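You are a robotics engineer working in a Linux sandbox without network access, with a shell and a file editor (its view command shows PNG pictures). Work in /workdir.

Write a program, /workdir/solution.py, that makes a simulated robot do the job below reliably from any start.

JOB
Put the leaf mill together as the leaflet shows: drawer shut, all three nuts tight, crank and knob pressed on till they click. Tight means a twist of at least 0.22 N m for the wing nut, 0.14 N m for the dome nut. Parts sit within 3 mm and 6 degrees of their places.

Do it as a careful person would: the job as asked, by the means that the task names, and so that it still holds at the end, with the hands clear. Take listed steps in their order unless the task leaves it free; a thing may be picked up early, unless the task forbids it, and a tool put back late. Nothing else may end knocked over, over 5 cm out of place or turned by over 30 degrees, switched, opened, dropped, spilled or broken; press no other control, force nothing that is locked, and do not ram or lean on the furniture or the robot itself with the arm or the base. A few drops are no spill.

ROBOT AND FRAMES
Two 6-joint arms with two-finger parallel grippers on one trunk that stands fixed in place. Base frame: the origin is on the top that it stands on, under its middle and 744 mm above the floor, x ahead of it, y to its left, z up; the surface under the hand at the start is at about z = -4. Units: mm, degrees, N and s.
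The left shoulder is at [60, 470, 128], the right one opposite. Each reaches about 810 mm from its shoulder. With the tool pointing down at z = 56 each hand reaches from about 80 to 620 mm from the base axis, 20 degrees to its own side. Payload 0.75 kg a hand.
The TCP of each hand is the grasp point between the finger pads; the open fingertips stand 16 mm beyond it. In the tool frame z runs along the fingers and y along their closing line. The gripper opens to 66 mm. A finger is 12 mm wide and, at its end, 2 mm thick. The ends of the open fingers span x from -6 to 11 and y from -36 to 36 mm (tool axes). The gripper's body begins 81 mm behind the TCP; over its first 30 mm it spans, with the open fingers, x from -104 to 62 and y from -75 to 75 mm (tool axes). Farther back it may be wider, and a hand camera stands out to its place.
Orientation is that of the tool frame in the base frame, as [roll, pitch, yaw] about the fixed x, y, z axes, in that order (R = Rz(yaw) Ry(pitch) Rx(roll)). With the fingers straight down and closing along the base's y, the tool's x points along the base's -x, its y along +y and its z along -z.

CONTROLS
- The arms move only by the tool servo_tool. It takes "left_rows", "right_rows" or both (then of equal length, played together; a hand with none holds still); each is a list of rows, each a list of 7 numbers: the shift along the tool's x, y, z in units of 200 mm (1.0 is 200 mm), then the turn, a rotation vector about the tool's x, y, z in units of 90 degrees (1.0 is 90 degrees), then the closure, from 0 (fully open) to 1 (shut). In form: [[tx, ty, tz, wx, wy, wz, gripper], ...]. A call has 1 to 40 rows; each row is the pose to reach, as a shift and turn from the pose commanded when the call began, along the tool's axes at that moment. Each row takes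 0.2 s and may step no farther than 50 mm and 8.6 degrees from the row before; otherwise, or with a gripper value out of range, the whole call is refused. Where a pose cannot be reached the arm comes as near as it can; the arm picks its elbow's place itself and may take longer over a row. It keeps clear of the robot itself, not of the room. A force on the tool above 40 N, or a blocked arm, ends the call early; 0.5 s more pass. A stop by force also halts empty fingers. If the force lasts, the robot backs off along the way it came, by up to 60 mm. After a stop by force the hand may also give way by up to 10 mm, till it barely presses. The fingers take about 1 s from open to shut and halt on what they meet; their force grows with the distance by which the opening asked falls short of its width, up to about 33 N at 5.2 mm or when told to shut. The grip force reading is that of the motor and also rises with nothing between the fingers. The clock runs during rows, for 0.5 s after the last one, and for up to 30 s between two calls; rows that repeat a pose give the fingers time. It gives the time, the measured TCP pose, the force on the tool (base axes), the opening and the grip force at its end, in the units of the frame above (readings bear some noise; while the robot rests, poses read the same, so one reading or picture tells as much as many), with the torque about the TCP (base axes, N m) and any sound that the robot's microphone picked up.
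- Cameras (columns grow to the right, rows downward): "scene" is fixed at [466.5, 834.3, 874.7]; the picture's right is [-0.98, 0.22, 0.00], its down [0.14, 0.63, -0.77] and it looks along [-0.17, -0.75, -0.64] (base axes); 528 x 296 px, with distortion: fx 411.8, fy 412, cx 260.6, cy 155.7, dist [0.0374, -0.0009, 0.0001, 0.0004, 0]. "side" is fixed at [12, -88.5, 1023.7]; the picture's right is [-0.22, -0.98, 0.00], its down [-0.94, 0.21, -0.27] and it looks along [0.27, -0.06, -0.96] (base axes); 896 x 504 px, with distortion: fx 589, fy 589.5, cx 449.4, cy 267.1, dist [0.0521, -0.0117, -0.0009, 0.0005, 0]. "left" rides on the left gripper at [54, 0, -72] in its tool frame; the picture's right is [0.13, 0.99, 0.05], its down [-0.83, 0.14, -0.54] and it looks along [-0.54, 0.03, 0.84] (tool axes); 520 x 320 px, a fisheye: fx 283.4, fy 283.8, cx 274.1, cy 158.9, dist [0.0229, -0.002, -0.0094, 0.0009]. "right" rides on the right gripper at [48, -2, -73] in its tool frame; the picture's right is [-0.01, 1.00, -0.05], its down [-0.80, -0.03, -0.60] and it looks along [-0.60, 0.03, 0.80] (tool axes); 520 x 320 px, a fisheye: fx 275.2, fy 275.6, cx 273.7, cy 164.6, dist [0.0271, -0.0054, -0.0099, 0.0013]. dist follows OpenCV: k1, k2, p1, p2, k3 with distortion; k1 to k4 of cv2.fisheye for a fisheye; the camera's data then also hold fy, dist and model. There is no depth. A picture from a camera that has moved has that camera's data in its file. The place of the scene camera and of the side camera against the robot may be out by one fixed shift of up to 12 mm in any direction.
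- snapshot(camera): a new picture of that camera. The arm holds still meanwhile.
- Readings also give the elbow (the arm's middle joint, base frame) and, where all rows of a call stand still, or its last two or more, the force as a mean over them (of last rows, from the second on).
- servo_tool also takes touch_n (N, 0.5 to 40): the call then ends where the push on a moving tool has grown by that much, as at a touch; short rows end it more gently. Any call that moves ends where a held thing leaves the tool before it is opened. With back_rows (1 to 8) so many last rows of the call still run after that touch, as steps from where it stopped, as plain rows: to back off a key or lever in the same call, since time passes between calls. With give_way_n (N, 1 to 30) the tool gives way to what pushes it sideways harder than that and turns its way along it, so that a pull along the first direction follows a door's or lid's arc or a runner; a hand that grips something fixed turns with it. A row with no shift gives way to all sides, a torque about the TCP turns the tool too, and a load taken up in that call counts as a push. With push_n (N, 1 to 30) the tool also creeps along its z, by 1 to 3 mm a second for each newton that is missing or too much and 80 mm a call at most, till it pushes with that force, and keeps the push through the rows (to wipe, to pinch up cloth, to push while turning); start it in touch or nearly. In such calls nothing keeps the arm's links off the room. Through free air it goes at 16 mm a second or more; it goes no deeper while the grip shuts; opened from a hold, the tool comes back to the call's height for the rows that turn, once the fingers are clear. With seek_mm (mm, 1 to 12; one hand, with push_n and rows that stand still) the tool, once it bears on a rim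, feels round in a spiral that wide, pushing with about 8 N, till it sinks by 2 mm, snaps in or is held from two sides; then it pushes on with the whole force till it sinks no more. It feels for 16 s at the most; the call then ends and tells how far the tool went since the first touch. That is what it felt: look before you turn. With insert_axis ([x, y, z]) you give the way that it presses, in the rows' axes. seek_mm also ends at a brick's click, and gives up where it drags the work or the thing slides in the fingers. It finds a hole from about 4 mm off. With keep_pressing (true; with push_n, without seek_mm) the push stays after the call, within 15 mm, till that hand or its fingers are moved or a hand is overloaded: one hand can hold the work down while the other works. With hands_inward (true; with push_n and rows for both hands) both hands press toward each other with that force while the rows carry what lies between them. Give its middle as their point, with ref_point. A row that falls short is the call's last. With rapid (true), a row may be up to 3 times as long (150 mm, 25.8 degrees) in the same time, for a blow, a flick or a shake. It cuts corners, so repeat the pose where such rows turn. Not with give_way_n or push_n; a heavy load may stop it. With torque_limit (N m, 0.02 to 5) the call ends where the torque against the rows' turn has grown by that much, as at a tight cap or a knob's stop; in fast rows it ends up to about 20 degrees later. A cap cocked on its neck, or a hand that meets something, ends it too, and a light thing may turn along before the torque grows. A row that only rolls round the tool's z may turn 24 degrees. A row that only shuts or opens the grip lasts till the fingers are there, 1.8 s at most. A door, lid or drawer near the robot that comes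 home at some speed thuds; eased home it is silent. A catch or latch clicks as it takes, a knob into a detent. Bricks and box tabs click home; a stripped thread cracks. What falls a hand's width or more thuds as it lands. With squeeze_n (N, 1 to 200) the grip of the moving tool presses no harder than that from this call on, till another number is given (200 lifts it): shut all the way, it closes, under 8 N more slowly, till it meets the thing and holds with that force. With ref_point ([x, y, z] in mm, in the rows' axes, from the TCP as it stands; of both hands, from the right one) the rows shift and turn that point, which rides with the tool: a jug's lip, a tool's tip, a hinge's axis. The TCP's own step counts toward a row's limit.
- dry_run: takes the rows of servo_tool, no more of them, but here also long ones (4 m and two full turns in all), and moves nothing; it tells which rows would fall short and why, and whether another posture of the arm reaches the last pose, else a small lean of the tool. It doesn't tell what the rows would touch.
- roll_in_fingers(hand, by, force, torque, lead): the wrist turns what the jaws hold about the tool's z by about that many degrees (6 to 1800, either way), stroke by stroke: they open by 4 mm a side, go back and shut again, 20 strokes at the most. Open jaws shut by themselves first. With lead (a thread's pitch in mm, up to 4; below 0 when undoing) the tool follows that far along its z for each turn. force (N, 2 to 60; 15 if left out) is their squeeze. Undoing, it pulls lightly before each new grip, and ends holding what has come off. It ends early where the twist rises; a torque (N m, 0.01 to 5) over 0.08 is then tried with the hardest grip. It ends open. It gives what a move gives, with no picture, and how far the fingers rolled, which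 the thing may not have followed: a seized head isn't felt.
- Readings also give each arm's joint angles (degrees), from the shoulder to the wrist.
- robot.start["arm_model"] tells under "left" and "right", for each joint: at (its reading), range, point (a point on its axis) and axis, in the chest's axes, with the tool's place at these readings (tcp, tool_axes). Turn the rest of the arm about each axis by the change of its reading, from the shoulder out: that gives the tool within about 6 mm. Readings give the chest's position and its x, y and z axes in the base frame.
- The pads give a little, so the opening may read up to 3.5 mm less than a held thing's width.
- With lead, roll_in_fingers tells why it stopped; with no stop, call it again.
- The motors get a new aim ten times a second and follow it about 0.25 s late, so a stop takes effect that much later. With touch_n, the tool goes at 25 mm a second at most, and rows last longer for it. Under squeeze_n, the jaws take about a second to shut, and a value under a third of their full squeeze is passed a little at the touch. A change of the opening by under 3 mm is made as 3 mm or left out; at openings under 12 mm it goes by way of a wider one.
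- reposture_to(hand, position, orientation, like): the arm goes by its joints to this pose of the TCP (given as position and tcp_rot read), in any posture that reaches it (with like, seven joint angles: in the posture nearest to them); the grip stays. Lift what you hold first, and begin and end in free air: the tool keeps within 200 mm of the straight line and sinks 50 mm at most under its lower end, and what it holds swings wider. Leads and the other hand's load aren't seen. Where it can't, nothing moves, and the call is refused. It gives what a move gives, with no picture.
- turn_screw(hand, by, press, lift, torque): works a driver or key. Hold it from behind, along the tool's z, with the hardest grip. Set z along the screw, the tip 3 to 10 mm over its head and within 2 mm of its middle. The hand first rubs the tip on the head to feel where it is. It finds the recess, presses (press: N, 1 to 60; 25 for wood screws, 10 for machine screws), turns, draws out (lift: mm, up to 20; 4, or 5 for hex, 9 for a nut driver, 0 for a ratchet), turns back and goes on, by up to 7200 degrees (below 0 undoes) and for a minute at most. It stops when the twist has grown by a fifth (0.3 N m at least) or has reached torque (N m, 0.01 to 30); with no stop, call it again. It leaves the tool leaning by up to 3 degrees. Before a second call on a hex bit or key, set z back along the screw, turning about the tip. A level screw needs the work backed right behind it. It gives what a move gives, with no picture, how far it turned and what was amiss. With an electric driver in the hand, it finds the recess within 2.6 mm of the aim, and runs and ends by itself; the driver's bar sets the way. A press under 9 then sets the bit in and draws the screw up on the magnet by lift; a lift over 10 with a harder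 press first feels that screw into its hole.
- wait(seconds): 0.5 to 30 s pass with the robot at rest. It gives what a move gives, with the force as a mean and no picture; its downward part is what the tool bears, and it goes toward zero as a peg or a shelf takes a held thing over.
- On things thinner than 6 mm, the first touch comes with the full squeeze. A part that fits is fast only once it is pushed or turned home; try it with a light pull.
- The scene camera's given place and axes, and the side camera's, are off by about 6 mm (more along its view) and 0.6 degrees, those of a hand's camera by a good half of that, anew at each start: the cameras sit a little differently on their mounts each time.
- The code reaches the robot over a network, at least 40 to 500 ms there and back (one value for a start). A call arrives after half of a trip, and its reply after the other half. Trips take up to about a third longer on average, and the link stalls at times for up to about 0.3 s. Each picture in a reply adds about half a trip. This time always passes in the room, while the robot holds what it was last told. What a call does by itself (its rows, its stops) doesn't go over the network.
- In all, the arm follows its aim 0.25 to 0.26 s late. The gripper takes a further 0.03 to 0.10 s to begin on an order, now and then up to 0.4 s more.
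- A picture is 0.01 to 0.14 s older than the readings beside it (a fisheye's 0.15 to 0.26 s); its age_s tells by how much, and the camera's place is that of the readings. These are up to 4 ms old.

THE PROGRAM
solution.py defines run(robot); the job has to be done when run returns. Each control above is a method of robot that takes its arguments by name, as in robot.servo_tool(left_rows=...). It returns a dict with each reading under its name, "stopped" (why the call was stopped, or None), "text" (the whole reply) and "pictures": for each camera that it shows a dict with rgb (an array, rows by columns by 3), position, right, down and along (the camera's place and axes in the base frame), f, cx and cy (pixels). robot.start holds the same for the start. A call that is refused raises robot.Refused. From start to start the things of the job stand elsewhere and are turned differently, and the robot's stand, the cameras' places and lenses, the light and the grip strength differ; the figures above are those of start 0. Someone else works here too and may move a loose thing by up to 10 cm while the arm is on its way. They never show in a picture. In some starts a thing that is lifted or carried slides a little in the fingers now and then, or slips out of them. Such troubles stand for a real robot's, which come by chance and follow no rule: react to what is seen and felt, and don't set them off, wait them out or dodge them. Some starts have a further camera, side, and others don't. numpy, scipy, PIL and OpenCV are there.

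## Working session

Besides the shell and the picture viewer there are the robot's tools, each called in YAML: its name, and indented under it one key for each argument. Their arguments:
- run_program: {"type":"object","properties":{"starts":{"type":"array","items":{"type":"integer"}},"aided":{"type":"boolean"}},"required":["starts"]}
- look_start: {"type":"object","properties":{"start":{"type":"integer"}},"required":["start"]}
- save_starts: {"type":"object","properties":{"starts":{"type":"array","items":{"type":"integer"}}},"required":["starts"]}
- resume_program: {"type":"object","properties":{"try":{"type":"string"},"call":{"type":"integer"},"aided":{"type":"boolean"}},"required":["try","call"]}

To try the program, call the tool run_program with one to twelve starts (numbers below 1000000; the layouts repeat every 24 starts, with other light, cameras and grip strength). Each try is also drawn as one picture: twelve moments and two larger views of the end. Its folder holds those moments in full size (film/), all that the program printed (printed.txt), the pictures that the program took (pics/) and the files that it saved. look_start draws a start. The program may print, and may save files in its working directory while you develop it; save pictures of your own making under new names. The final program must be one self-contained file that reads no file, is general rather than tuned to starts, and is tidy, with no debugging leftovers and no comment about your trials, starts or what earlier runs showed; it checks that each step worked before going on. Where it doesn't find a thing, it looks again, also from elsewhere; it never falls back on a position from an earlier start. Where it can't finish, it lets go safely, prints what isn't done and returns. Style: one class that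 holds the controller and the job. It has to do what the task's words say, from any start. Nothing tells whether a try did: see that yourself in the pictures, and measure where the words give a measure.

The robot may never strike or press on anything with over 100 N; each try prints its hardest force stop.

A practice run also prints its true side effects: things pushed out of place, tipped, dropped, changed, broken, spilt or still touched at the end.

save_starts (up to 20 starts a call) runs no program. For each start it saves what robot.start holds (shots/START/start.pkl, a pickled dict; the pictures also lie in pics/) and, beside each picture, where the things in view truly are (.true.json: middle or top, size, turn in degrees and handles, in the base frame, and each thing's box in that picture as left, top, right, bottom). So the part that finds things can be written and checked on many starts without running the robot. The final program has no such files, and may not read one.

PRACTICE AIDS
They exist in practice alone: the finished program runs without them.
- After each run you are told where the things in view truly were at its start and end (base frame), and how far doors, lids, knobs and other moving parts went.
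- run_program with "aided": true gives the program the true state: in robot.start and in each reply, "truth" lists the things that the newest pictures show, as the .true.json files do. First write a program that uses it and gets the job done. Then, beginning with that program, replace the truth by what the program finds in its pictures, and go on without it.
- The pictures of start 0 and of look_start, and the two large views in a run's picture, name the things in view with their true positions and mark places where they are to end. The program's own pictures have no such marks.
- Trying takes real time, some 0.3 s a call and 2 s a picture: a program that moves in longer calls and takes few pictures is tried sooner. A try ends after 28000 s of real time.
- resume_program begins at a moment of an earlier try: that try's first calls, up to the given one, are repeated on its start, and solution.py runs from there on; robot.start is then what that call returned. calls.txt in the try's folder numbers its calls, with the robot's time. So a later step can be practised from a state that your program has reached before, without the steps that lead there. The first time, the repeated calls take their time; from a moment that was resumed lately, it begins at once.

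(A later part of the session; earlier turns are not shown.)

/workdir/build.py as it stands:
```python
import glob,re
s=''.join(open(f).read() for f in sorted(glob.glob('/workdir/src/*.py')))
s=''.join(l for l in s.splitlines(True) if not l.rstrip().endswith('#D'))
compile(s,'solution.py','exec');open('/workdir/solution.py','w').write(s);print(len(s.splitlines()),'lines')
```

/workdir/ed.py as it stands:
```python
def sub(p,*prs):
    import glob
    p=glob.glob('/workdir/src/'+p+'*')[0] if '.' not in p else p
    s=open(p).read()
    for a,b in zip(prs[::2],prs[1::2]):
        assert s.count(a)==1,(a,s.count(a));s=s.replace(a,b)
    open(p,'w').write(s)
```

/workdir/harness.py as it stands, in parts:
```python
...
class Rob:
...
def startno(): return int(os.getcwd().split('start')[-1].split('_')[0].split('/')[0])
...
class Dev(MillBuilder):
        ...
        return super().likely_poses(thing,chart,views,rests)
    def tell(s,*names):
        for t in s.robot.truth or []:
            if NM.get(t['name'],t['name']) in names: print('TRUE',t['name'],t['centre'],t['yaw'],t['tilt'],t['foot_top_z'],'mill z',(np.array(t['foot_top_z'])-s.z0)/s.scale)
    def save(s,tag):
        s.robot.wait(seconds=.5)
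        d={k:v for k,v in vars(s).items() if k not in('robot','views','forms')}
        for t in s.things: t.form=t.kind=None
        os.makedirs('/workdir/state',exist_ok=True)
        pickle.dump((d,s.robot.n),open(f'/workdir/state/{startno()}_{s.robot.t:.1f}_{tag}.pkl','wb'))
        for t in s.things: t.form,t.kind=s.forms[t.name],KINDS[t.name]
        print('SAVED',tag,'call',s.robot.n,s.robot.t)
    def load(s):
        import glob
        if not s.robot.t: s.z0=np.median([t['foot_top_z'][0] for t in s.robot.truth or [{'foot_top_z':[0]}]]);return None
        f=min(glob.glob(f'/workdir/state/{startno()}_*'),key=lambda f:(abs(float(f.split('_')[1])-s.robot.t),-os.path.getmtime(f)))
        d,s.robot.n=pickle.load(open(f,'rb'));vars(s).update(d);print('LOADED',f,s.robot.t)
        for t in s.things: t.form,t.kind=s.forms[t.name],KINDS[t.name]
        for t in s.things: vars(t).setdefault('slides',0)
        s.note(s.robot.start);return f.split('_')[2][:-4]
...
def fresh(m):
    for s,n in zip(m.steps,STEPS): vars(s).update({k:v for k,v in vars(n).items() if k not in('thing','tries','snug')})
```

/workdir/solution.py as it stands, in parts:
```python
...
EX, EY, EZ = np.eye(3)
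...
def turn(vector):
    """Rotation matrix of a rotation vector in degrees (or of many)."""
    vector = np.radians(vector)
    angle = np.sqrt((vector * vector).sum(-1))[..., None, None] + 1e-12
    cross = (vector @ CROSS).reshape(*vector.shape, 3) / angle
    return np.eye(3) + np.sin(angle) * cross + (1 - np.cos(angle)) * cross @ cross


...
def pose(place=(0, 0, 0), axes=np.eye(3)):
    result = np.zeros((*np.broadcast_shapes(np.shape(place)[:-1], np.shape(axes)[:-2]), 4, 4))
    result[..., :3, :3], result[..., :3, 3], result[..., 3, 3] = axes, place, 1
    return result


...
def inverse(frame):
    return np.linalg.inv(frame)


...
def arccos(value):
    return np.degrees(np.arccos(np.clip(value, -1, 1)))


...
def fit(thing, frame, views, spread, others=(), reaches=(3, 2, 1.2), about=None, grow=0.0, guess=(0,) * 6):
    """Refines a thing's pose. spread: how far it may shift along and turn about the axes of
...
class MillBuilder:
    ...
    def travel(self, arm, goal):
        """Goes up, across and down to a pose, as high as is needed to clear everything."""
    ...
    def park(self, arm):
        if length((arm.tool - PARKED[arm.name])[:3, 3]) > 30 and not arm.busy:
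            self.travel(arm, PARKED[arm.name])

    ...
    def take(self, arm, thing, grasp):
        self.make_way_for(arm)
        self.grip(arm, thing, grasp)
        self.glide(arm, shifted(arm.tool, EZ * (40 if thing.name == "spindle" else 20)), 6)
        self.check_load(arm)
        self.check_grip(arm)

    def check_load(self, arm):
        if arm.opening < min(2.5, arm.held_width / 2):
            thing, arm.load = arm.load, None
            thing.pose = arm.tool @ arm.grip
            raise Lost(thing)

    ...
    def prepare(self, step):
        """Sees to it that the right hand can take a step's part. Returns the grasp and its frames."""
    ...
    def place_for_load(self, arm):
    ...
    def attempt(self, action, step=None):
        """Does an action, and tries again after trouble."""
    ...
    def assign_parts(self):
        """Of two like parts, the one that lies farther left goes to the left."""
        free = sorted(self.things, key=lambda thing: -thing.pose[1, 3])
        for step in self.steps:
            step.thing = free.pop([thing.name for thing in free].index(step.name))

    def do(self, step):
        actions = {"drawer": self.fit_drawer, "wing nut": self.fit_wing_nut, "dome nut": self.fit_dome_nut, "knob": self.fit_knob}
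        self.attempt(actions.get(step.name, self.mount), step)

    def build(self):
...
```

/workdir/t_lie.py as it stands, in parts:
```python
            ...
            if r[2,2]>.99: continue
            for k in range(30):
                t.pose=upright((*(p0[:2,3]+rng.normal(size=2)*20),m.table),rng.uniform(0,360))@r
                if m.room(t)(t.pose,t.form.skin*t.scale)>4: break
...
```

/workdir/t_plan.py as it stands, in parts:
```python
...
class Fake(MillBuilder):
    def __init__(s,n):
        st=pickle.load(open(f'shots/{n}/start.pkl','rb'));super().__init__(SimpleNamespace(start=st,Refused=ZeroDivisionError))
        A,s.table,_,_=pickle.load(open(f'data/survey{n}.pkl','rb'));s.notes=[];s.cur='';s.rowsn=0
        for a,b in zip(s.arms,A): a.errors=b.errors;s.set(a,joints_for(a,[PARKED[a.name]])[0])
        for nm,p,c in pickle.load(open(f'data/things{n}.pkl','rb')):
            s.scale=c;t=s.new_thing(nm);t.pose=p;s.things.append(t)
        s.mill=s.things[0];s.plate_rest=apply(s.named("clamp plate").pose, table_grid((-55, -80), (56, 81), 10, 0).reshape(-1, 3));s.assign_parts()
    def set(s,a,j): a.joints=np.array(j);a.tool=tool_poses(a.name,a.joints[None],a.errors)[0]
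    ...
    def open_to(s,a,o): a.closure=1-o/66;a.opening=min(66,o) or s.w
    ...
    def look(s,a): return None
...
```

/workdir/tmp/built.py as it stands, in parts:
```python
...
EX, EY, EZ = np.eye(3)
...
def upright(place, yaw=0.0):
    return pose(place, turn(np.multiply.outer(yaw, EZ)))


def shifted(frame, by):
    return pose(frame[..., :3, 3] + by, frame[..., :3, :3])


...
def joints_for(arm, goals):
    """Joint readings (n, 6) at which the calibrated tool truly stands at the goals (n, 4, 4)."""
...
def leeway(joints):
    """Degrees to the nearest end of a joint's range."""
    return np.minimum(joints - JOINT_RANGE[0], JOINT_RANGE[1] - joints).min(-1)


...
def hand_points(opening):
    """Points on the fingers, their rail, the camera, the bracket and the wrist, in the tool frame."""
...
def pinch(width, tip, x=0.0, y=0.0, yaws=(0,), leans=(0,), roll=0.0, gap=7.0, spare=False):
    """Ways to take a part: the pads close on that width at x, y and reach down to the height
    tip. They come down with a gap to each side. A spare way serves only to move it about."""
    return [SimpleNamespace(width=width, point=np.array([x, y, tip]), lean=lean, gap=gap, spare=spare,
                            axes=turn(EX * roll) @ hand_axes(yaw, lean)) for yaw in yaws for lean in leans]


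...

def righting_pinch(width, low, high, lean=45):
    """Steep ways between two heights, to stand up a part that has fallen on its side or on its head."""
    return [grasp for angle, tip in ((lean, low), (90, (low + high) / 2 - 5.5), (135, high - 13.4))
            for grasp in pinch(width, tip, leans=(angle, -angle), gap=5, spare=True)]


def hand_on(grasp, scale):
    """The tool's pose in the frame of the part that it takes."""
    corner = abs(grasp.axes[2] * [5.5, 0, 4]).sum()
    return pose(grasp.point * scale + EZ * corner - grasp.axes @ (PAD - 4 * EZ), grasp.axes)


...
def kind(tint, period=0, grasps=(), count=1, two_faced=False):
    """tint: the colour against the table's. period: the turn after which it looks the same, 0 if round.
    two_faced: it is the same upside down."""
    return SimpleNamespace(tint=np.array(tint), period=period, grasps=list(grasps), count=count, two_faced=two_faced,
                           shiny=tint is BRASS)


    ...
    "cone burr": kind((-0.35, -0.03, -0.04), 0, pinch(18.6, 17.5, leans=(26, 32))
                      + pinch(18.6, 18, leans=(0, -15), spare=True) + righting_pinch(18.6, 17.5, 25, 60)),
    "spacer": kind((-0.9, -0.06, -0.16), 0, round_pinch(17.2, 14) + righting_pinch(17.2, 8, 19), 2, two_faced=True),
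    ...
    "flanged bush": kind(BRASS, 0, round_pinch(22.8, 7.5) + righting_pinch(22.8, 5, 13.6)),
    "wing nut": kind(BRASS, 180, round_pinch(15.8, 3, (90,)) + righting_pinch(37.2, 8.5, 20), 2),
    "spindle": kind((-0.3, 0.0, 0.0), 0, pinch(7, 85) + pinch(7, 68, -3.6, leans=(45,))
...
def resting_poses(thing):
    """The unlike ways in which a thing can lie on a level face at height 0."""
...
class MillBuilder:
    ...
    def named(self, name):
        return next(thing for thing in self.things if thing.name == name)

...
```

```bash
cd /workdir; python - <<'E'
from ed import sub
sub('a_','''            sum(np.cross(mass - at, axis)[:, 2] * 0.008 for mass, last in masses if i < last)
''','''            (sum(mass - at for mass, last in masses if i < last)[:, :2] * axis[:, 1::-1]) @ [0.008, -0.008]
''')
sub('z3','''        tools = frames @ hand_on(grasp, thing.scale)
        low, high = joints_for(arm, tools), joints_for(arm, shifted(tools, EZ * rise))
        reach, points = np.minimum(leeway(low), leeway(high)), hand_points(min(66, grasp.width * thing.scale + 2 * grasp.gap))
        heights = tools[:, 2, :3] @ points.T + tools[:, 2, 3:] - self.table
        usable = np.flatnonzero((reach > 0) & (heights > np.where(points[:, 2] > -20, -0.5, 6)).all(1))
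''','''        tools, points = frames @ hand_on(grasp, thing.scale), hand_points(min(66, grasp.width * thing.scale + 2 * grasp.gap))
        low, high = np.split(joints_for(arm, np.vstack([tools, shifted(tools, EZ * rise)])), 2)
        reach, heights = np.minimum(leeway(low), leeway(high)), tools[:, 2, :3] @ points.T + tools[:, 2, 3:] - self.table
        usable = np.flatnonzero((reach > 0) & (heights > np.where(points[:, 2] > -20, -0.5, 6)).all(1))
''')
E
cat > tmp/l2.py <<'E'
import sys;sys.path.insert(0,'/workdir')
from t_plan import *
m=Fake(1)
for n in ('spindle','cone burr','wing nut','foot bearing','dome nut','flanged bush'):
    t=m.named(n)
    for r in resting_poses(t):
        o=[]
        for g in t.kind.grasps:
            T=r@upright((0,0,0),np.arange(0,360,t.kind.period or 15))@hand_on(g,t.scale);P=hand_points(min(66,g.width+2*g.gap))
            H=T[:,2,:3]@P.T+T[:,2,3:];a,b=H[:,P[:,2]>-20].min(1),H[:,P[:,2]<=-20].min(1);i=np.argmax(np.minimum(a+.5,b-6))
            if b[i]>-15:o.append(f'{g.lean}:{a[i]:.1f}/{b[i]:.0f}')
        print(n,r[2,:3],*o)
E
python tmp/l2.py
```

```text
spindle [-1.  0.  0.] 45:0.7/13 -45:-0.1/21 90:0.3/42
cone burr [0. 0. 1.] 26:16.8/49 32:16.8/46 0:17.5/59 -15:17.6/54 60:16.8/11 -60:17.6/-11
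cone burr [-0.95  0.   -0.32] 60:2.4/5 -60:1.7/17 90:4.3/38 -90:3.9/40 135:4.3/37 -135:4.8/34
cone burr [-0.  0. -1.] 135:0.3/13 -135:-0.4/21
wing nut [1.   0.08 0.  ] 45:-0.8/12 -45:-1.5/18 90:1.4/42 -90:1.4/42 135:-1.5/18 -135:-0.8/12
wing nut [-0.97  0.25  0.  ] 45:-5.1/7 -45:-5.8/10 90:-2.9/33 -90:-2.9/33 135:-5.8/10 -135:-5.1/7
wing nut [ 0.82  0.   -0.57] 90:-1.7/23 -90:-2.3/25 135:-0.1/39 -135:0.1/38
wing nut [0. 0. 1.] 0:2.5/44 -20:2.7/36 20:2.4/38 35:2.3/30 45:7.8/29 -45:8.5/21
wing nut [-0.08  0.78  0.63] 0:1.7/13 -20:3.5/32 20:4.0/29 35:5.2/39 45:-8.8/-7 -45:-8.4/-9
wing nut [-0.  0. -1.] 135:0.1/13 -135:-0.6/21
foot bearing [-1.  0.  0.] 35:1.7/-13 45:1.7/14 -45:1.0/22 90:3.9/46 -90:3.9/46 135:1.0/22 -135:1.7/14
foot bearing [0. 0. 1.] 0:13.5/55 -20:13.7/47 20:13.3/49 35:13.3/41 45:5.3/27 -45:6.0/18
foot bearing [-0.  0. -1.] 135:5.3/18 -135:4.6/26
dome nut [0. 0. 1.] 0:2.5/44 -20:2.7/36 20:2.4/38 35:2.3/30 45:0.3/22 -45:1.0/13
dome nut [-1.  0.  0.] 35:6.2/-9 45:6.2/19 -45:5.5/27 90:8.4/50 -90:8.4/50 135:5.5/27 -135:6.2/19
dome nut [-0.95  0.   -0.31] -45:5.9/-5 90:7.5/42 -90:7.2/43 135:6.6/39 -135:7.1/36
flanged bush [-0.  0. -1.] 135:0.6/13 -135:-0.1/21
flanged bush [0. 0. 1.] 0:7.0/49 -20:7.2/41 20:6.8/42 35:6.8/34 45:4.3/26 -45:5.0/17
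flanged bush [-0.79  0.    0.62] 0:4.5/14 -20:6.1/35 20:6.6/33 35:7.8/43 45:7.1/47 -45:7.0/47 90:3.4/29 -90:4.1/26
flanged bush [-1.  0.  0.] 35:4.7/-10 45:4.7/17 -45:4.0/25 90:6.9/49 -90:6.9/49 135:4.0/25 -135:4.7/17
```

```bash
cd /workdir; python - <<'E'
from ed import sub
sub('e_','righting_pinch(18.6, 17.5, 25, 60)','righting_pinch(18.6, 18, 25, 62)','lean=45):','lean=45, yaws=(0,)):','pinch(width, tip, leans=(angle, -angle)','pinch(width, tip, yaws=yaws, leans=(angle, -angle)',
'righting_pinch(37.2, 8.5, 20)','righting_pinch(37, 8.5, 19.5, yaws=(0, 14, -14))')
sub('t_lie.py','(p0[:2,3]+rng.normal(size=2)*20)','(p0[:2,3]+(m.mill.pose-p0)[:2,3]*rng.uniform(0,.6)+rng.normal(size=2)*30)','range(30)','range(300)')
E
rm -f tmp/lie*.log; (timeout 500 python t_lie.py 2 4 6 > tmp/p1.txt 2>&1 &) ; timeout 500 python t_lie.py 1 3 5 | grep -v "crank\|bar\|plate"; sleep 20; grep -v "crank\|bar\|plate" tmp/p1.txt
```

```text
drawer 177 X0 X0 X0
drawer 90 X0 0 0 1 X0 X0
foot bearing 90 X0 1 2
foot bearing 180 2:lee-0j5r 2 2
spindle 90 1 0 1
cone burr 108 2:body 2:hit2.0 1
cone burr 180 2:body 2:hit2.2:hit1.5 2:body
ring burr 180 1 1 1
ring burr 90 0 0 1:body
spacer 90 2 1 1:hit2.4 X0 2:hit1.3:hit2.4 2
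wing nut 90 X0(10s) 2 X0(8s) 2 X0 2 X0(8s) 1 X0(8s) 2 X0(9s) 1:hit1.9:hit2.4
wing nut 125 X0 X0 X0(8s) X0(8s) X0 X0
wing nut 51 X0 0 X0 0 1 1
wing nut 180 X0 X0 2 2 2:hit0.8 X0(11s)
hopper 180 1 1 1
hopper 38 1 0 0
hopper 60 1 1 1
flanged bush 180 2:hit1.7 2 2
flanged bush 52 1 1 1
flanged bush 90 1 1 1
nylon collar 90 X0 1 2:hit1.1:hit0.4:hit0.6:hit2.4
dome nut 90 2 1 1
dome nut 108 2 2:hit1.4:hit1.9:hit2.4 2
knob 79 1 1 1
knob 180 2:body 2 2
drawer 177 X0 X0 X0
drawer 90 1 1 0 0 1 X0
foot bearing 90 1 2 1
foot bearing 180 2 2:hit2.2:hit2.4:hit2.0 2:hit2.2
spindle 90 1 X0 1
cone burr 108 2 1 2
cone burr 180 2:hit1.9:hit2.4 2 2:hit0.3
ring burr 180 2 1:body 2
ring burr 90 0 1:body 0
spacer 90 1 2 1 2 1 1
wing nut 90 X0(9s) 1 X0 X0 X0(16s) 2 X0(9s) 1 X0 2 X0 2
wing nut 125 X0(9s) X0(9s) X0 X0(9s) X0 X0(9s)
wing nut 51 1 1 X0 X0 1 1
wing nut 180 X0(13s) 2 2:hit2.5 2:body 2 X0(11s)
hopper 180 1 1 1
hopper 38 0 0 0
hopper 60 0 0 1
flanged bush 180 2 2 2
flanged bush 52 0 1 1:hit1.1
flanged bush 90 1 1 1
nylon collar 90 1:hit2.3:hit1.2:hit2.1 X0 1
dome nut 90 1 2 1
dome nut 108 2 2 2
knob 79 2:body 1 1
knob 180 2 2 2
```

```bash
cd /workdir; python - <<'E'
from ed import sub
sub('e_','''            for grasp in pinch(width, tip, yaws=yaws, leans=(angle, -angle), gap=5, spare=True)]''',
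'''            for side in (1, -1) for grasp in pinch(width, tip, -1.5 * side, 0, yaws, (angle * side,), gap=5, spare=True)]''')
sub('harness.py','''    def tell(s,*names):''','''    def locked(s,f,*a):
        import fcntl,ctypes
        with open('/workdir/tmp/lock','w') as l:
            fcntl.flock(l,fcntl.LOCK_EX);r=f(*a);ctypes.CDLL(None).malloc_trim(0);return r
    def calibrate(s,*a): return s.locked(super().calibrate,*a)
    def chart_things(s,*a): return s.locked(super().chart_things,*a)
    def tell(s,*names):''',"        s.robot.wait(seconds=.5)\n","        s.robot.wait(seconds=.5);__import__('ctypes').CDLL(None).malloc_trim(0)\n")
E
cat > dev_steps.py <<'E'
import sys; sys.path.insert(0,'/workdir')
from harness import *
DROP=(37,38)
def drop(m,st):
    first=[1];t=st.thing;a=m.right;rng=np.random.default_rng(m.robot.n)
    def act(st):
        g,t.pose,_=m.prepare(st)
        if not first: return
        m.take(a,t,g);first.pop()
        T=shifted(m.place_for_load(a)@inverse(a.grip),EZ*50)@pose(axes=turn(EY*rng.choice([-20,20])))
        m.travel(a,T);m.open_to(a,66);m.robot.wait(seconds=1);a.opening=0;print('DROPPED')
        try: m.check_load(a)
        finally: a.opening=66;m.look(a);m.tell(t.name)
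    try: m.attempt(act,st);print('RESULT',t.pose[:3,3],arccos(t.pose[2,2]));m.look(a)
    except Trouble as e: print('GAVE UP',e)
def run(robot):
    sys.stdout=open('log.txt','w',buffering=1)
    m=Dev(Rob(robot));tag=m.load();fresh(m);t0=time.time()
    names=[];[names.append(s.name+'2'*(s.name in names)) for s in m.steps]
    steps=[('found',lambda:(m.attempt(m.find_things),m.assign_parts()))]
    if startno() in DROP: steps+=[(n,lambda s=s:drop(m,s)) for n,s in sorted(zip(names,m.steps),key=lambda x:x[0] in('ring burr','spindle','hopper')) if n not in('drawer','clamp plate','spacer','wing nut')]
    else: steps+=[(n,lambda s=s:m.do(s)) for n,s in zip(names,m.steps)]+[('end',lambda:(m.attempt(m.straighten),m.park(m.right),m.park(m.left)))]
    try:
        for n,f in steps[[s[0] for s in steps].index(tag)+1 if tag else 0:]:
            print('STEP',n,'cpu',round(time.process_time()),'wall',round(time.time()-t0));f();m.tell(n.strip('2'));m.save(n)
            if time.time()-t0>7000: break
    except Exception: traceback.print_exc(file=sys.stdout)
E
cp dev_steps.py solution.py; timeout 200 python t_plan.py 5; cat t_search.py; df -h /workdir | tail -1; du -sh runs
```

```text
5 20s >draw >spac >platR >nut nut:hit0.6@stroke >knob
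from harness import *
F=build_forms()
import lib; lib.build_forms=lambda:F
def loads(f):
    V,T,i,z,tr=pickle.load(open(f,'rb'));m=MillBuilder(SimpleNamespace(start=pickle.load(open('/workdir/shots/0/start.pkl','rb'))));m.table=z
    for n,p,c,o in T:
        m.scale=c;t=m.new_thing(n);t.pose=p;t.on_mill=o;m.things.append(t)
    m.mill=m.things[0];return m,m.things[i],[fat(v) for v in V],tr
/dev/vda        252G  4.4G   77G   6% /
2.6G	runs
```

```bash
cd /workdir; ls runs | tail -2; cmp solution.py dev_steps.py && echo same; ps aux | grep -c "[p]ython"
```

```text
040_start34
040_start36
same
1
```

run_program:
  starts: [26,30,31,32,33,34,36,35,37,38]
  aided: true

```text
start 26: the program ran to its end; ended at 2348 s after 1091 calls; force stops 1, the hardest at 43 N; side effects: the hand isn't clear of mill shaft; picture: runs/041_start26/film.png
truly, at the start (base frame, mm): powder drawer middle [393.0, 71.0, 13.0], turned 99.0 degrees; foot bearing middle [126.0, -193.0, 2.0], turned -74.0 degrees; spindle middle [494.0, -383.0, 66.0], turned 95.0 degrees; cone burr middle [221.0, -213.0, 3.0], turned -117.0 degrees; ring burr middle [215.0, -473.0, 4.0], turned -78.0 degrees; spacer middle [332.0, 249.0, 4.0], turned -129.0 degrees; spacer middle [297.0, 210.0, 4.0], turned -69.0 degrees; clamp plate middle [436.0, -87.0, 5.0], turned 75.0 degrees; copper hopper middle [203.0, 70.0, 18.0], turned -80.0 degrees; bearing bar middle [378.0, -280.0, -2.0], turned -85.0 degrees; flanged bush middle [210.0, -345.0, -3.0], turned -81.0 degrees; nylon collar middle [281.0, 147.0, -4.0], turned -55.0 degrees; wing nut middle [316.0, -245.0, 0.0], turned -112.0 degrees; wing nut middle [374.0, 181.0, 0.0], turned -44.0 degrees; crank middle [448.0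, -257.0, 6.0], turned -67.0 degrees; dome nut middle [265.0, -422.0, 0.0], turned -78.0 degrees
truly, at the end (base frame, mm): powder drawer middle [304.0, -113.0, 24.0], turned -88.0 degrees; foot bearing middle [324.0, -110.0, 61.0], turned -161.0 degrees; spindle middle [307.0, -98.0, 62.0], turned 126.0 degrees; cone burr middle [353.0, -72.0, 78.0], turned -167.0 degrees; ring burr middle [326.0, -114.0, 82.0], turned 141.0 degrees; spacer middle [332.0, 249.0, 4.0], turned -129.0 degrees; spacer middle [297.0, 210.0, 4.0], turned -69.0 degrees; clamp plate middle [436.0, -87.0, 5.0], turned 75.0 degrees; copper hopper middle [203.0, 70.0, 18.0], turned -80.0 degrees; bearing bar middle [378.0, -280.0, -2.0], turned -85.0 degrees; flanged bush middle [210.0, -345.0, -3.0], turned -81.0 degrees; nylon collar middle [281.0, 147.0, -4.0], turned -55.0 degrees; wing nut middle [316.0, -245.0, 0.0], turned -112.0 degrees; wing nut middle [374.0, 181.0, 0.0], turned -44.0 degrees; crank middle [448.0, -257.0, 6.0], turned -67.0 degrees; dome nut middle [265.0, -422.0, 0.0], turned -78.0 degrees

start 30: the program ran to its end; ended at 3421 s after 1542 calls; force stops 1, the hardest at 44 N; side effects: none; picture: runs/041_start30/film.png
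truly, at the start (base frame, mm): powder drawer middle [218.0, 38.0, 17.0], turned -134.0 degrees; foot bearing middle [271.0, -301.0, 7.0], turned -112.0 degrees; spindle middle [571.0, -329.0, 71.0], turned 43.0 degrees; cone burr middle [191.0, -238.0, 7.0], turned -101.0 degrees; ring burr middle [201.0, -398.0, 8.0], turned -66.0 degrees; spacer middle [292.0, 237.0, 8.0], turned -78.0 degrees; spacer middle [336.0, 258.0, 8.0], turned -96.0 degrees; clamp plate middle [453.0, -82.0, 12.0], turned -79.0 degrees; copper hopper middle [444.0, 153.0, 23.0], turned -71.0 degrees; bearing bar middle [387.0, -287.0, 3.0], turned -85.0 degrees; flanged bush middle [233.0, -146.0, 2.0], turned -63.0 degrees; nylon collar middle [267.0, -244.0, 1.0], turned -65.0 degrees; wing nut middle [180.0, 144.0, 5.0], turned -58.0 degrees; wing nut middle [330.0, 143.0, 5.0], turned -97.0 degrees; crank middle [476.0, -271.0, 10.0], turned -103.0 degrees; dome nut middle [283.0, -414.0, 5.0], turned -98.0 degrees
truly, at the end (base frame, mm): powder drawer middle [319.0, -85.0, 29.0], turned -89.0 degrees; foot bearing middle [338.0, -85.0, 65.0], turned -109.0 degrees; spindle middle [338.0, -86.0, 129.0], turned 114.0 degrees; cone burr middle [338.0, -85.0, 89.0], turned -129.0 degrees; ring burr middle [338.0, -85.0, 81.0], turned -153.0 degrees; spacer middle [339.0, -158.0, 81.0], turned -122.0 degrees; spacer middle [337.0, -11.0, 81.0], turned -140.0 degrees; clamp plate middle [338.0, -84.0, 98.0], turned -88.0 degrees; copper hopper middle [338.0, -84.0, 123.0], turned -92.0 degrees; bearing bar middle [339.0, -85.0, 151.0], turned -88.0 degrees; flanged bush middle [339.0, -86.0, 159.0], turned -16.0 degrees; nylon collar middle [339.0, -86.0, 172.0], turned -81.0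 degrees; wing nut middle [340.0, -158.0, 112.0], turned -74.0 degrees; wing nut middle [336.0, -12.0, 112.0], turned -54.0 degrees; crank middle [339.0, -125.0, 193.0], turned -89.0 degrees; dome nut middle [339.0, -87.0, 200.0], turned -159.0 degrees

start 31: the program ran to its end; ended at 3181 s after 1491 calls; force stops 0; side effects: none; picture: runs/041_start31/film.png
truly, at the start (base frame, mm): powder drawer middle [237.0, 38.0, 20.0], turned -96.0 degrees; foot bearing middle [351.0, -446.0, 9.0], turned -106.0 degrees; spindle middle [472.0, -402.0, 73.0], turned 39.0 degrees; cone burr middle [114.0, -292.0, 10.0], turned -74.0 degrees; ring burr middle [276.0, -407.0, 11.0], turned -59.0 degrees; spacer middle [195.0, 231.0, 11.0], turned -68.0 degrees; spacer middle [262.0, 189.0, 11.0], turned -102.0 degrees; clamp plate middle [455.0, -107.0, 13.0], turned 99.0 degrees; copper hopper middle [451.0, 75.0, 25.0], turned -47.0 degrees; bearing bar middle [394.0, -301.0, 5.0], turned -97.0 degrees; flanged bush middle [302.0, -296.0, 5.0], turned -112.0 degrees; nylon collar middle [306.0, -255.0, 3.0], turned -73.0 degrees; wing nut middle [418.0, 185.0, 8.0], turned -81.0 degrees; wing nut middle [338.0, 227.0, 8.0], turned -115.0 degrees; crank middle [463.0, -268.0, 13.0], turned -88.0 degrees; dome nut middle [250.0, -205.0, 7.0], turned -110.0 degrees
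truly, at the end (base frame, mm): powder drawer middle [328.0, -110.0, 32.0], turned -89.0 degrees; foot bearing middle [348.0, -110.0, 68.0], turned -61.0 degrees; spindle middle [348.0, -110.0, 132.0], turned 77.0 degrees; cone burr middle [348.0, -110.0, 92.0], turned 15.0 degrees; ring burr middle [347.0, -111.0, 83.0], turned 47.0 degrees; spacer middle [346.0, -38.0, 83.0], turned -98.0 degrees; spacer middle [349.0, -184.0, 83.0], turned -132.0 degrees; clamp plate middle [347.0, -110.0, 101.0], turned 91.0 degrees; copper hopper middle [347.0, -109.0, 126.0], turned 13.0 degrees; bearing bar middle [349.0, -110.0, 153.0], turned -89.0 degrees; flanged bush middle [348.0, -110.0, 162.0], turned -26.0 degrees; nylon collar middle [349.0, -110.0, 175.0], turned -80.0 degrees; wing nut middle [349.0, -183.0, 115.0], turned -88.0 degrees; wing nut middle [346.0, -37.0, 115.0], turned -77.0 degrees; crank middle [350.0, -149.0, 197.0], turned -88.0 degrees; dome nut middle [348.0, -111.0, 203.0], turned 121.0 degrees

start 32: the program ran to its end; ended at 1558 s after 597 calls; force stops 0; side effects: none; picture: runs/041_start32/film.png
truly, at the start (base frame, mm): powder drawer middle [316.0, 87.0, 14.0], turned -114.0 degrees; foot bearing middle [111.0, -210.0, 3.0], turned -65.0 degrees; spindle middle [513.0, -389.0, 65.0], turned 141.0 degrees; cone burr middle [213.0, -387.0, 4.0], turned -127.0 degrees; ring burr middle [103.0, -334.0, 5.0], turned -56.0 degrees; spacer middle [175.0, 203.0, 5.0], turned -133.0 degrees; spacer middle [97.0, 216.0, 5.0], turned -99.0 degrees; clamp plate middle [421.0, -64.0, 8.0], turned -86.0 degrees; copper hopper middle [467.0, 83.0, 19.0], turned -106.0 degrees; bearing bar middle [384.0, -266.0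, 0.0], turned -88.0 degrees; flanged bush middle [289.0, -413.0, -1.0], turned -79.0 degrees; nylon collar middle [324.0, -340.0, -2.0], turned -85.0 degrees; wing nut middle [202.0, 131.0, 2.0], turned -118.0 degrees; wing nut middle [366.0, 144.0, 2.0], turned -60.0 degrees; crank middle [488.0, -293.0, 7.0], turned -79.0 degrees; dome nut middle [224.0, -251.0, 2.0], turned -66.0 degrees
truly, at the end (base frame, mm): powder drawer middle [309.0, -106.0, 25.0], turned -90.0 degrees; foot bearing middle [328.0, -105.0, 59.0], turned 94.0 degrees; spindle middle [315.0, -105.0, 68.0], turned 141.0 degrees; cone burr middle [213.0, -387.0, 4.0], turned -127.0 degrees; ring burr middle [103.0, -334.0, 5.0], turned -56.0 degrees; spacer middle [175.0, 203.0, 5.0], turned -133.0 degrees; spacer middle [97.0, 216.0, 5.0], turned -99.0 degrees; clamp plate middle [421.0, -64.0, 8.0], turned -86.0 degrees; copper hopper middle [467.0, 83.0, 19.0], turned -106.0 degrees; bearing bar middle [384.0, -266.0, 0.0], turned -88.0 degrees; flanged bush middle [289.0, -413.0, -1.0], turned -79.0 degrees; nylon collar middle [324.0, -340.0, -2.0], turned -85.0 degrees; wing nut middle [202.0, 131.0, 2.0], turned -118.0 degrees; wing nut middle [366.0, 144.0, 2.0], turned -60.0 degrees; crank middle [488.0, -293.0, 7.0], turned -79.0 degrees; dome nut middle [224.0, -251.0, 2.0], turned -66.0 degrees

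start 33: the program ran to its end; ended at 2225 s after 1165 calls; force stops 3, the hardest at 46 N; side effects: mill cone is still touched; picture: runs/041_start33/film.png
truly, at the start (base frame, mm): powder drawer middle [226.0, 60.0, 17.0], turned -86.0 degrees; foot bearing middle [221.0, -132.0, 6.0], turned -108.0 degrees; spindle middle [487.0, -464.0, 73.0], turned -110.0 degrees; cone burr middle [184.0, -315.0, 7.0], turned -80.0 degrees; ring burr middle [309.0, -461.0, 8.0], turned -103.0 degrees; spacer middle [311.0, 104.0, 8.0], turned -96.0 degrees; spacer middle [350.0, 259.0, 8.0], turned -81.0 degrees; clamp plate middle [457.0, -141.0, 10.0], turned 105.0 degrees; copper hopper middle [520.0, 95.0, 23.0], turned -69.0 degrees; bearing bar middle [463.0, -294.0, 2.0], turned -95.0 degrees; flanged bush middle [351.0, -296.0, 2.0], turned -82.0 degrees; nylon collar middle [243.0, -309.0, 0.0], turned -57.0 degrees; wing nut middle [412.0, 98.0, 5.0], turned -138.0 degrees; wing nut middle [315.0, 163.0, 5.0], turned -76.0 degrees; crank middle [508.0, -295.0, 10.0], turned -86.0 degrees; dome nut middle [237.0, -366.0, 4.0], turned -80.0 degrees
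truly, at the end (base frame, mm): powder drawer middle [325.0, -120.0, 30.0], turned -89.0 degrees; foot bearing middle [345.0, -119.0, 67.0], turned -122.0 degrees; spindle middle [348.0, -119.0, 135.0], turned -64.0 degrees; cone burr middle [346.0, -119.0, 93.0], turned 162.0 degrees; ring burr middle [345.0, -119.0, 84.0], turned -102.0 degrees; spacer middle [347.0, -196.0, 84.0], turned -139.0 degrees; spacer middle [343.0, -43.0, 84.0], turned -121.0 degrees; clamp plate middle [456.0, -143.0, 12.0], turned 105.0 degrees; copper hopper middle [520.0, 95.0, 23.0], turned -69.0 degrees; bearing bar middle [462.0, -294.0, 2.0], turned -95.0 degrees; flanged bush middle [351.0, -296.0, 2.0], turned -82.0 degrees; nylon collar middle [243.0, -309.0, 0.0], turned -57.0 degrees; wing nut middle [315.0, 163.0, 5.0], turned -76.0 degrees; crank middle [508.0, -295.0, 10.0], turned -86.0 degrees; dome nut middle [237.0, -366.0, 4.0], turned -80.0 degrees; crank knob middle [333.0, -377.0, 12.0], turned -88.0 degrees

start 34: the program ran to its end; ended at 1969 s after 1052 calls; force stops 0; side effects: mill ring is still touched; picture: runs/041_start34/film.png
truly, at the start (base frame, mm): powder drawer middle [157.0, -17.0, 14.0], turned -103.0 degrees; foot bearing middle [147.0, -137.0, 4.0], turned -112.0 degrees; spindle middle [474.0, -413.0, 67.0], turned 19.0 degrees; cone burr middle [231.0, -393.0, 5.0], turned -106.0 degrees; ring burr middle [177.0, -309.0, 6.0], turned -74.0 degrees; spacer middle [222.0, 74.0, 6.0], turned -57.0 degrees; spacer middle [259.0, 201.0, 6.0], turned -89.0 degrees; clamp plate middle [476.0, -31.0, 9.0], turned 110.0 degrees; copper hopper middle [393.0, 109.0, 19.0], turned -75.0 degrees; bearing bar middle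 [386.0, -295.0, 0.0], turned -97.0 degrees; flanged bush middle [244.0, 107.0, -1.0], turned -83.0 degrees; nylon collar middle [283.0, -321.0, -2.0], turned -86.0 degrees; wing nut middle [265.0, -243.0, 2.0], turned 90.0 degrees; wing nut middle [421.0, 201.0, 2.0], turned -61.0 degrees; crank middle [470.0, -308.0, 8.0], turned -41.0 degrees; dome nut middle [244.0, -332.0, 2.0], turned -65.0 degrees
truly, at the end (base frame, mm): powder drawer middle [308.0, -118.0, 26.0], turned -91.0 degrees; foot bearing middle [338.0, -119.0, 62.0], turned -133.0 degrees; spindle middle [336.0, -133.0, 61.0], turned 80.0 degrees; cone burr middle [338.0, -117.0, 87.0], turned 152.0 degrees; ring burr middle [334.0, -113.0, 93.0], turned 64.0 degrees; spacer middle [222.0, 74.0, 6.0], turned -57.0 degrees; spacer middle [259.0, 201.0, 6.0], turned -89.0 degrees; clamp plate middle [476.0, -31.0, 9.0], turned 110.0 degrees; copper hopper middle [393.0, 109.0, 19.0], turned -75.0 degrees; bearing bar middle [386.0, -295.0, 0.0], turned -97.0 degrees; flanged bush middle [244.0, 107.0, -1.0], turned -83.0 degrees; nylon collar middle [283.0, -321.0, -2.0], turned -86.0 degrees; wing nut middle [265.0, -243.0, 2.0], turned 90.0 degrees; wing nut middle [421.0, 201.0, 2.0], turned -61.0 degrees; crank middle [470.0, -308.0, 8.0], turned -41.0 degrees; dome nut middle [244.0, -332.0, 2.0], turned -65.0 degrees

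start 36: the program ran to its end; ended at 3180 s after 1617 calls; force stops 1, the hardest at 40 N; side effects: none; picture: runs/041_start36/film.png
truly, at the start (base frame, mm): powder drawer middle [462.0, 57.0, 23.0], turned 91.0 degrees; foot bearing middle [108.0, -190.0, 11.0], turned -52.0 degrees; spindle middle [301.0, -501.0, 81.0], turned 116.0 degrees; cone burr middle [134.0, -342.0, 12.0], turned -75.0 degrees; ring burr middle [196.0, -478.0, 13.0], turned -86.0 degrees; spacer middle [132.0, 36.0, 13.0], turned -113.0 degrees; spacer middle [335.0, 230.0, 13.0], turned -93.0 degrees; clamp plate middle [439.0, -122.0, 14.0], turned 73.0 degrees; copper hopper middle [169.0, -29.0, 29.0], turned -84.0 degrees; bearing bar middle [355.0, -336.0, 7.0], turned -111.0 degrees; flanged bush middle [389.0, -259.0, 6.0], turned -72.0 degrees; nylon collar middle [284.0, -303.0, 5.0], turned -106.0 degrees; wing nut middle [261.0, 58.0, 10.0], turned -82.0 degrees; wing nut middle [413.0, 162.0, 10.0], turned -81.0 degrees; crank middle [409.0, -385.0, 15.0], turned -129.0 degrees; dome nut middle [242.0, -397.0, 9.0], turned -70.0 degrees
truly, at the end (base frame, mm): powder drawer middle [302.0, -155.0, 36.0], turned -95.0 degrees; foot bearing middle [323.0, -158.0, 75.0], turned -88.0 degrees; spindle middle [323.0, -157.0, 145.0], turned -174.0 degrees; cone burr middle [323.0, -158.0, 102.0], turned -159.0 degrees; ring burr middle [323.0, -159.0, 92.0], turned 13.0 degrees; spacer middle [316.0, -237.0, 92.0], turned 166.0 degrees; spacer middle [330.0, -79.0, 92.0], turned -128.0 degrees; clamp plate middle [322.0, -157.0, 111.0], turned -95.0 degrees; copper hopper middle [322.0, -157.0, 138.0], turned -74.0 degrees; bearing bar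 middle [324.0, -155.0, 169.0], turned -97.0 degrees; flanged bush middle [324.0, -156.0, 178.0], turned 47.0 degrees; nylon collar middle [324.0, -156.0, 192.0], turned -165.0 degrees; wing nut middle [315.0, -238.0, 127.0], turned 144.0 degrees; wing nut middle [330.0, -79.0, 127.0], turned -18.0 degrees; crank middle [320.0, -198.0, 217.0], turned -95.0 degrees; dome nut middle [324.0, -156.0, 223.0], turned 98.0 degrees

start 35: the program ran to its end; ended at 2980 s after 1395 calls; force stops 0; side effects: none; picture: runs/041_start35/film.png
truly, at the start (base frame, mm): powder drawer middle [224.0, 67.0, 20.0], turned -68.0 degrees; foot bearing middle [284.0, -291.0, 9.0], turned -103.0 degrees; spindle middle [470.0, -448.0, 72.0], turned 132.0 degrees; cone burr middle [272.0, -345.0, 10.0], turned -79.0 degrees; ring burr middle [206.0, -404.0, 11.0], turned -104.0 degrees; spacer middle [172.0, 125.0, 11.0], turned -100.0 degrees; spacer middle [221.0, 145.0, 11.0], turned -100.0 degrees; clamp plate middle [469.0, -27.0, 13.0], turned 91.0 degrees; copper hopper middle [433.0, 104.0, 25.0], turned -72.0 degrees; bearing bar middle [393.0, -337.0, 5.0], turned -97.0 degrees; flanged bush middle [163.0, -289.0, 5.0], turned -97.0 degrees; nylon collar middle [314.0, -396.0, 3.0], turned -87.0 degrees; wing nut middle [318.0, 102.0, 8.0], turned -67.0 degrees; wing nut middle [315.0, 184.0, 8.0], turned -68.0 degrees; crank middle [445.0, -296.0, 13.0], turned -71.0 degrees; dome nut middle [305.0, -439.0, 7.0], turned -44.0 degrees
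truly, at the end (base frame, mm): powder drawer middle [312.0, -131.0, 31.0], turned -90.0 degrees; foot bearing middle [331.0, -131.0, 67.0], turned -101.0 degrees; cone burr middle [331.0, -130.0, 91.0], turned -94.0 degrees; ring burr middle [331.0, -130.0, 82.0], turned 166.0 degrees; spacer middle [331.0, -203.0, 82.0], turned -131.0 degrees; spacer middle [331.0, -59.0, 82.0], turned -128.0 degrees; clamp plate middle [331.0, -130.0, 99.0], turned 91.0 degrees; copper hopper middle [330.0, -130.0, 124.0], turned -146.0 degrees; bearing bar middle [332.0, -131.0, 151.0], turned -89.0 degrees; flanged bush middle [332.0, -132.0, 160.0], turned -53.0 degrees; nylon collar middle [332.0, -132.0, 173.0], turned -47.0 degrees; wing nut middle [331.0, -203.0, 113.0], turned -15.0 degrees; wing nut middle [330.0, -59.0, 113.0], turned 16.0 degrees; crank middle [333.0, -171.0, 193.0], turned -89.0 degrees; dome nut middle [332.0, -133.0, 200.0], turned -36.0 degrees; crank knob middle [333.0, -210.0, 206.0], turned -76.0 degrees

start 37: the program ran to its end; ended at 2167 s after 976 calls; force stops 4, the hardest at 45 N; side effects: mill crank was dropped, not set down; picture: runs/041_start37/film.png
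truly, at the start (base frame, mm): powder drawer middle [188.0, -95.0, 16.0], turned -107.0 degrees; foot bearing middle [292.0, -357.0, 5.0], turned -79.0 degrees; spindle middle [484.0, -548.0, 70.0], turned 91.0 degrees; cone burr middle [290.0, -465.0, 6.0], turned -78.0 degrees; ring burr middle [373.0, -545.0, 7.0], turned -98.0 degrees; spacer middle [181.0, 5.0, 7.0], turned -57.0 degrees; spacer middle [311.0, 113.0, 7.0], turned -76.0 degrees; clamp plate middle [461.0, -146.0, 9.0], turned 84.0 degrees; copper hopper middle [430.0, 13.0, 22.0], turned -101.0 degrees; bearing bar middle [405.0, -367.0, 1.0], turned -117.0 degrees; flanged bush middle [227.0, -330.0, 1.0], turned -50.0 degrees; nylon collar middle [318.0, -393.0, -1.0], turned -81.0 degrees; wing nut middle [323.0, 0.0, 4.0], turned -97.0 degrees; wing nut middle [390.0, 102.0, 4.0], turned -93.0 degrees; crank middle [517.0, -382.0, 9.0], turned -72.0 degrees; dome nut middle [236.0, -444.0, 4.0], turned -79.0 degrees
truly, at the end (base frame, mm):

start 38: the program ran to its end; ended at 2278 s after 1022 calls; force stops 8, the hardest at 58 N; side effects: none; picture: runs/041_start38/film.png
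truly, at the start (base frame, mm): powder drawer middle [286.0, 19.0, 13.0], turned -110.0 degrees; foot bearing middle [211.0, -323.0, 3.0], turned -132.0 degrees; spindle middle [498.0, -467.0, 67.0], turned -99.0 degrees; cone burr middle [171.0, -330.0, 4.0], turned -103.0 degrees; ring burr middle [216.0, -501.0, 5.0], turned -94.0 degrees; spacer middle [162.0, 28.0, 5.0], turned -80.0 degrees; spacer middle [394.0, 208.0, 5.0], turned -112.0 degrees; clamp plate middle [464.0, -114.0, 7.0], turned 90.0 degrees; copper hopper middle [480.0, 84.0, 19.0], turned -98.0 degrees; bearing bar middle [382.0, -331.0, -1.0], turned -85.0 degrees; flanged bush middle [375.0, 20.0, -2.0], turned -93.0 degrees; nylon collar middle [233.0, -188.0, -3.0], turned -120.0 degrees; wing nut middle [300.0, -352.0, 1.0], turned -89.0 degrees; wing nut middle [324.0, 161.0, 1.0], turned -99.0 degrees; crank middle [468.0, -314.0, 7.0], turned -90.0 degrees; dome nut middle [325.0, -439.0, 1.0], turned -106.0 degrees
truly, at the end (base frame, mm):
```

```bash
cd /workdir; ls; ls runs | tail -15; cat ov.py; cat sm.sh; cat dl.sh; wc -l src/*.py
```

```text
__pycache__
ba.py
build.py
data
dev.py
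dev_steps.py
dev_survey.py
dl.sh
ed.py
fitm.py
harness.py
kin.py
lg.sh
lib.py
ov.py
pics
plot.py
runs
sheet.py
shots
sm.sh
solution.py
src
start0
state
t_cal.py
t_dims.py
t_fin.py
t_find.py
t_k.py
t_k2.py
t_k3.py
t_k4.py
t_k5.py
t_lie.py
t_plan.py
t_search.py
tmp
vote.py
040_start31
040_start32
040_start33
040_start34
040_start36
041_start26
041_start30
041_start31
041_start32
041_start33
041_start34
041_start35
041_start36
041_start37
041_start38
import sys,glob,re
for d in sorted(glob.glob(f'runs/{sys.argv[1]}_start*')):
    o=[];last=None;n=0
    for l in open(d+'/log.txt'):
        l=l.rstrip()
        if l.startswith('STEP'):
            if n:o.append(f'S{n}')
            n=0;o.append(l.split(' cpu')[0].split()[-1 if 'bearing bar' in l else 1][:4]);w=l.split()[-1]
        if l.startswith('STUCK'):n+=1
        if l.startswith('SLID'):o.append('SLID')
        if 'heard' in l:o.append('<'+re.search(r'heard: ?([a-z ,]*)',l)[1][:14]+'>')
        if l.startswith('TROUBLE'):
            t=re.sub(r"[\(\)',]| \d+",'',l[8:])[:110]
            o.append('*' if t==last else '\n    !'+t);last=t
        if re.match(r'\w[\w.]*(Error|Trouble|Exception)',l):o.append('\n    CRASH '+l[:150])
    print(d[5:],'wall',w,*o)
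#!/bin/bash
# sm.sh RUN from to [more exclusions]
sed -n "/STEP $2/,/STEP ${3:-ZZZ}/p" runs/$1/log.txt | grep -v "^  #\|miss\|^   off\|wings off\|^SAVED\|^grasp\|tip true\|^  File\|\^\^\|^    [a-z]\|${4:-ZZZ}" | sed -E 's/ +/ /g; s/\[ /[/g; s/([0-9]\.[0-9][0-9])[0-9]+/\1/g; s/\.0([], ])/\1/g; s/ \[[-0-9, ]*\] mill z//' | awk '/^STUCK/{printf " S%s",$NF;next} /^ ?(pressed|twist|TRUE|tip)/{printf " %s", $0;next} {printf "\n%s",$0}' | sed 's/TRUE //g' | cut -c1-${W:-300}; echo
#!/bin/bash
sed -E 's/ +/ /g; s/\[-?1[67][0-9.]*, [-0-9., ]*\]//; s/\{.touch_n.: 14\}//' | grep -v miss | cut -c1-${W:-110} | awk '/^ off|^STUCK|^ twist|^ pressed/{printf " %s",$0;next}{printf "\n%s",$0}'
   223 src/a_geom.py
   116 src/b_calib.py
   131 src/c_shape.py
   129 src/d_fit.py
   159 src/e_parts.py
   144 src/f_find.py
   164 src/z1_move.py
   254 src/z2_see.py
   689 src/z3_job.py
  2009 total
```

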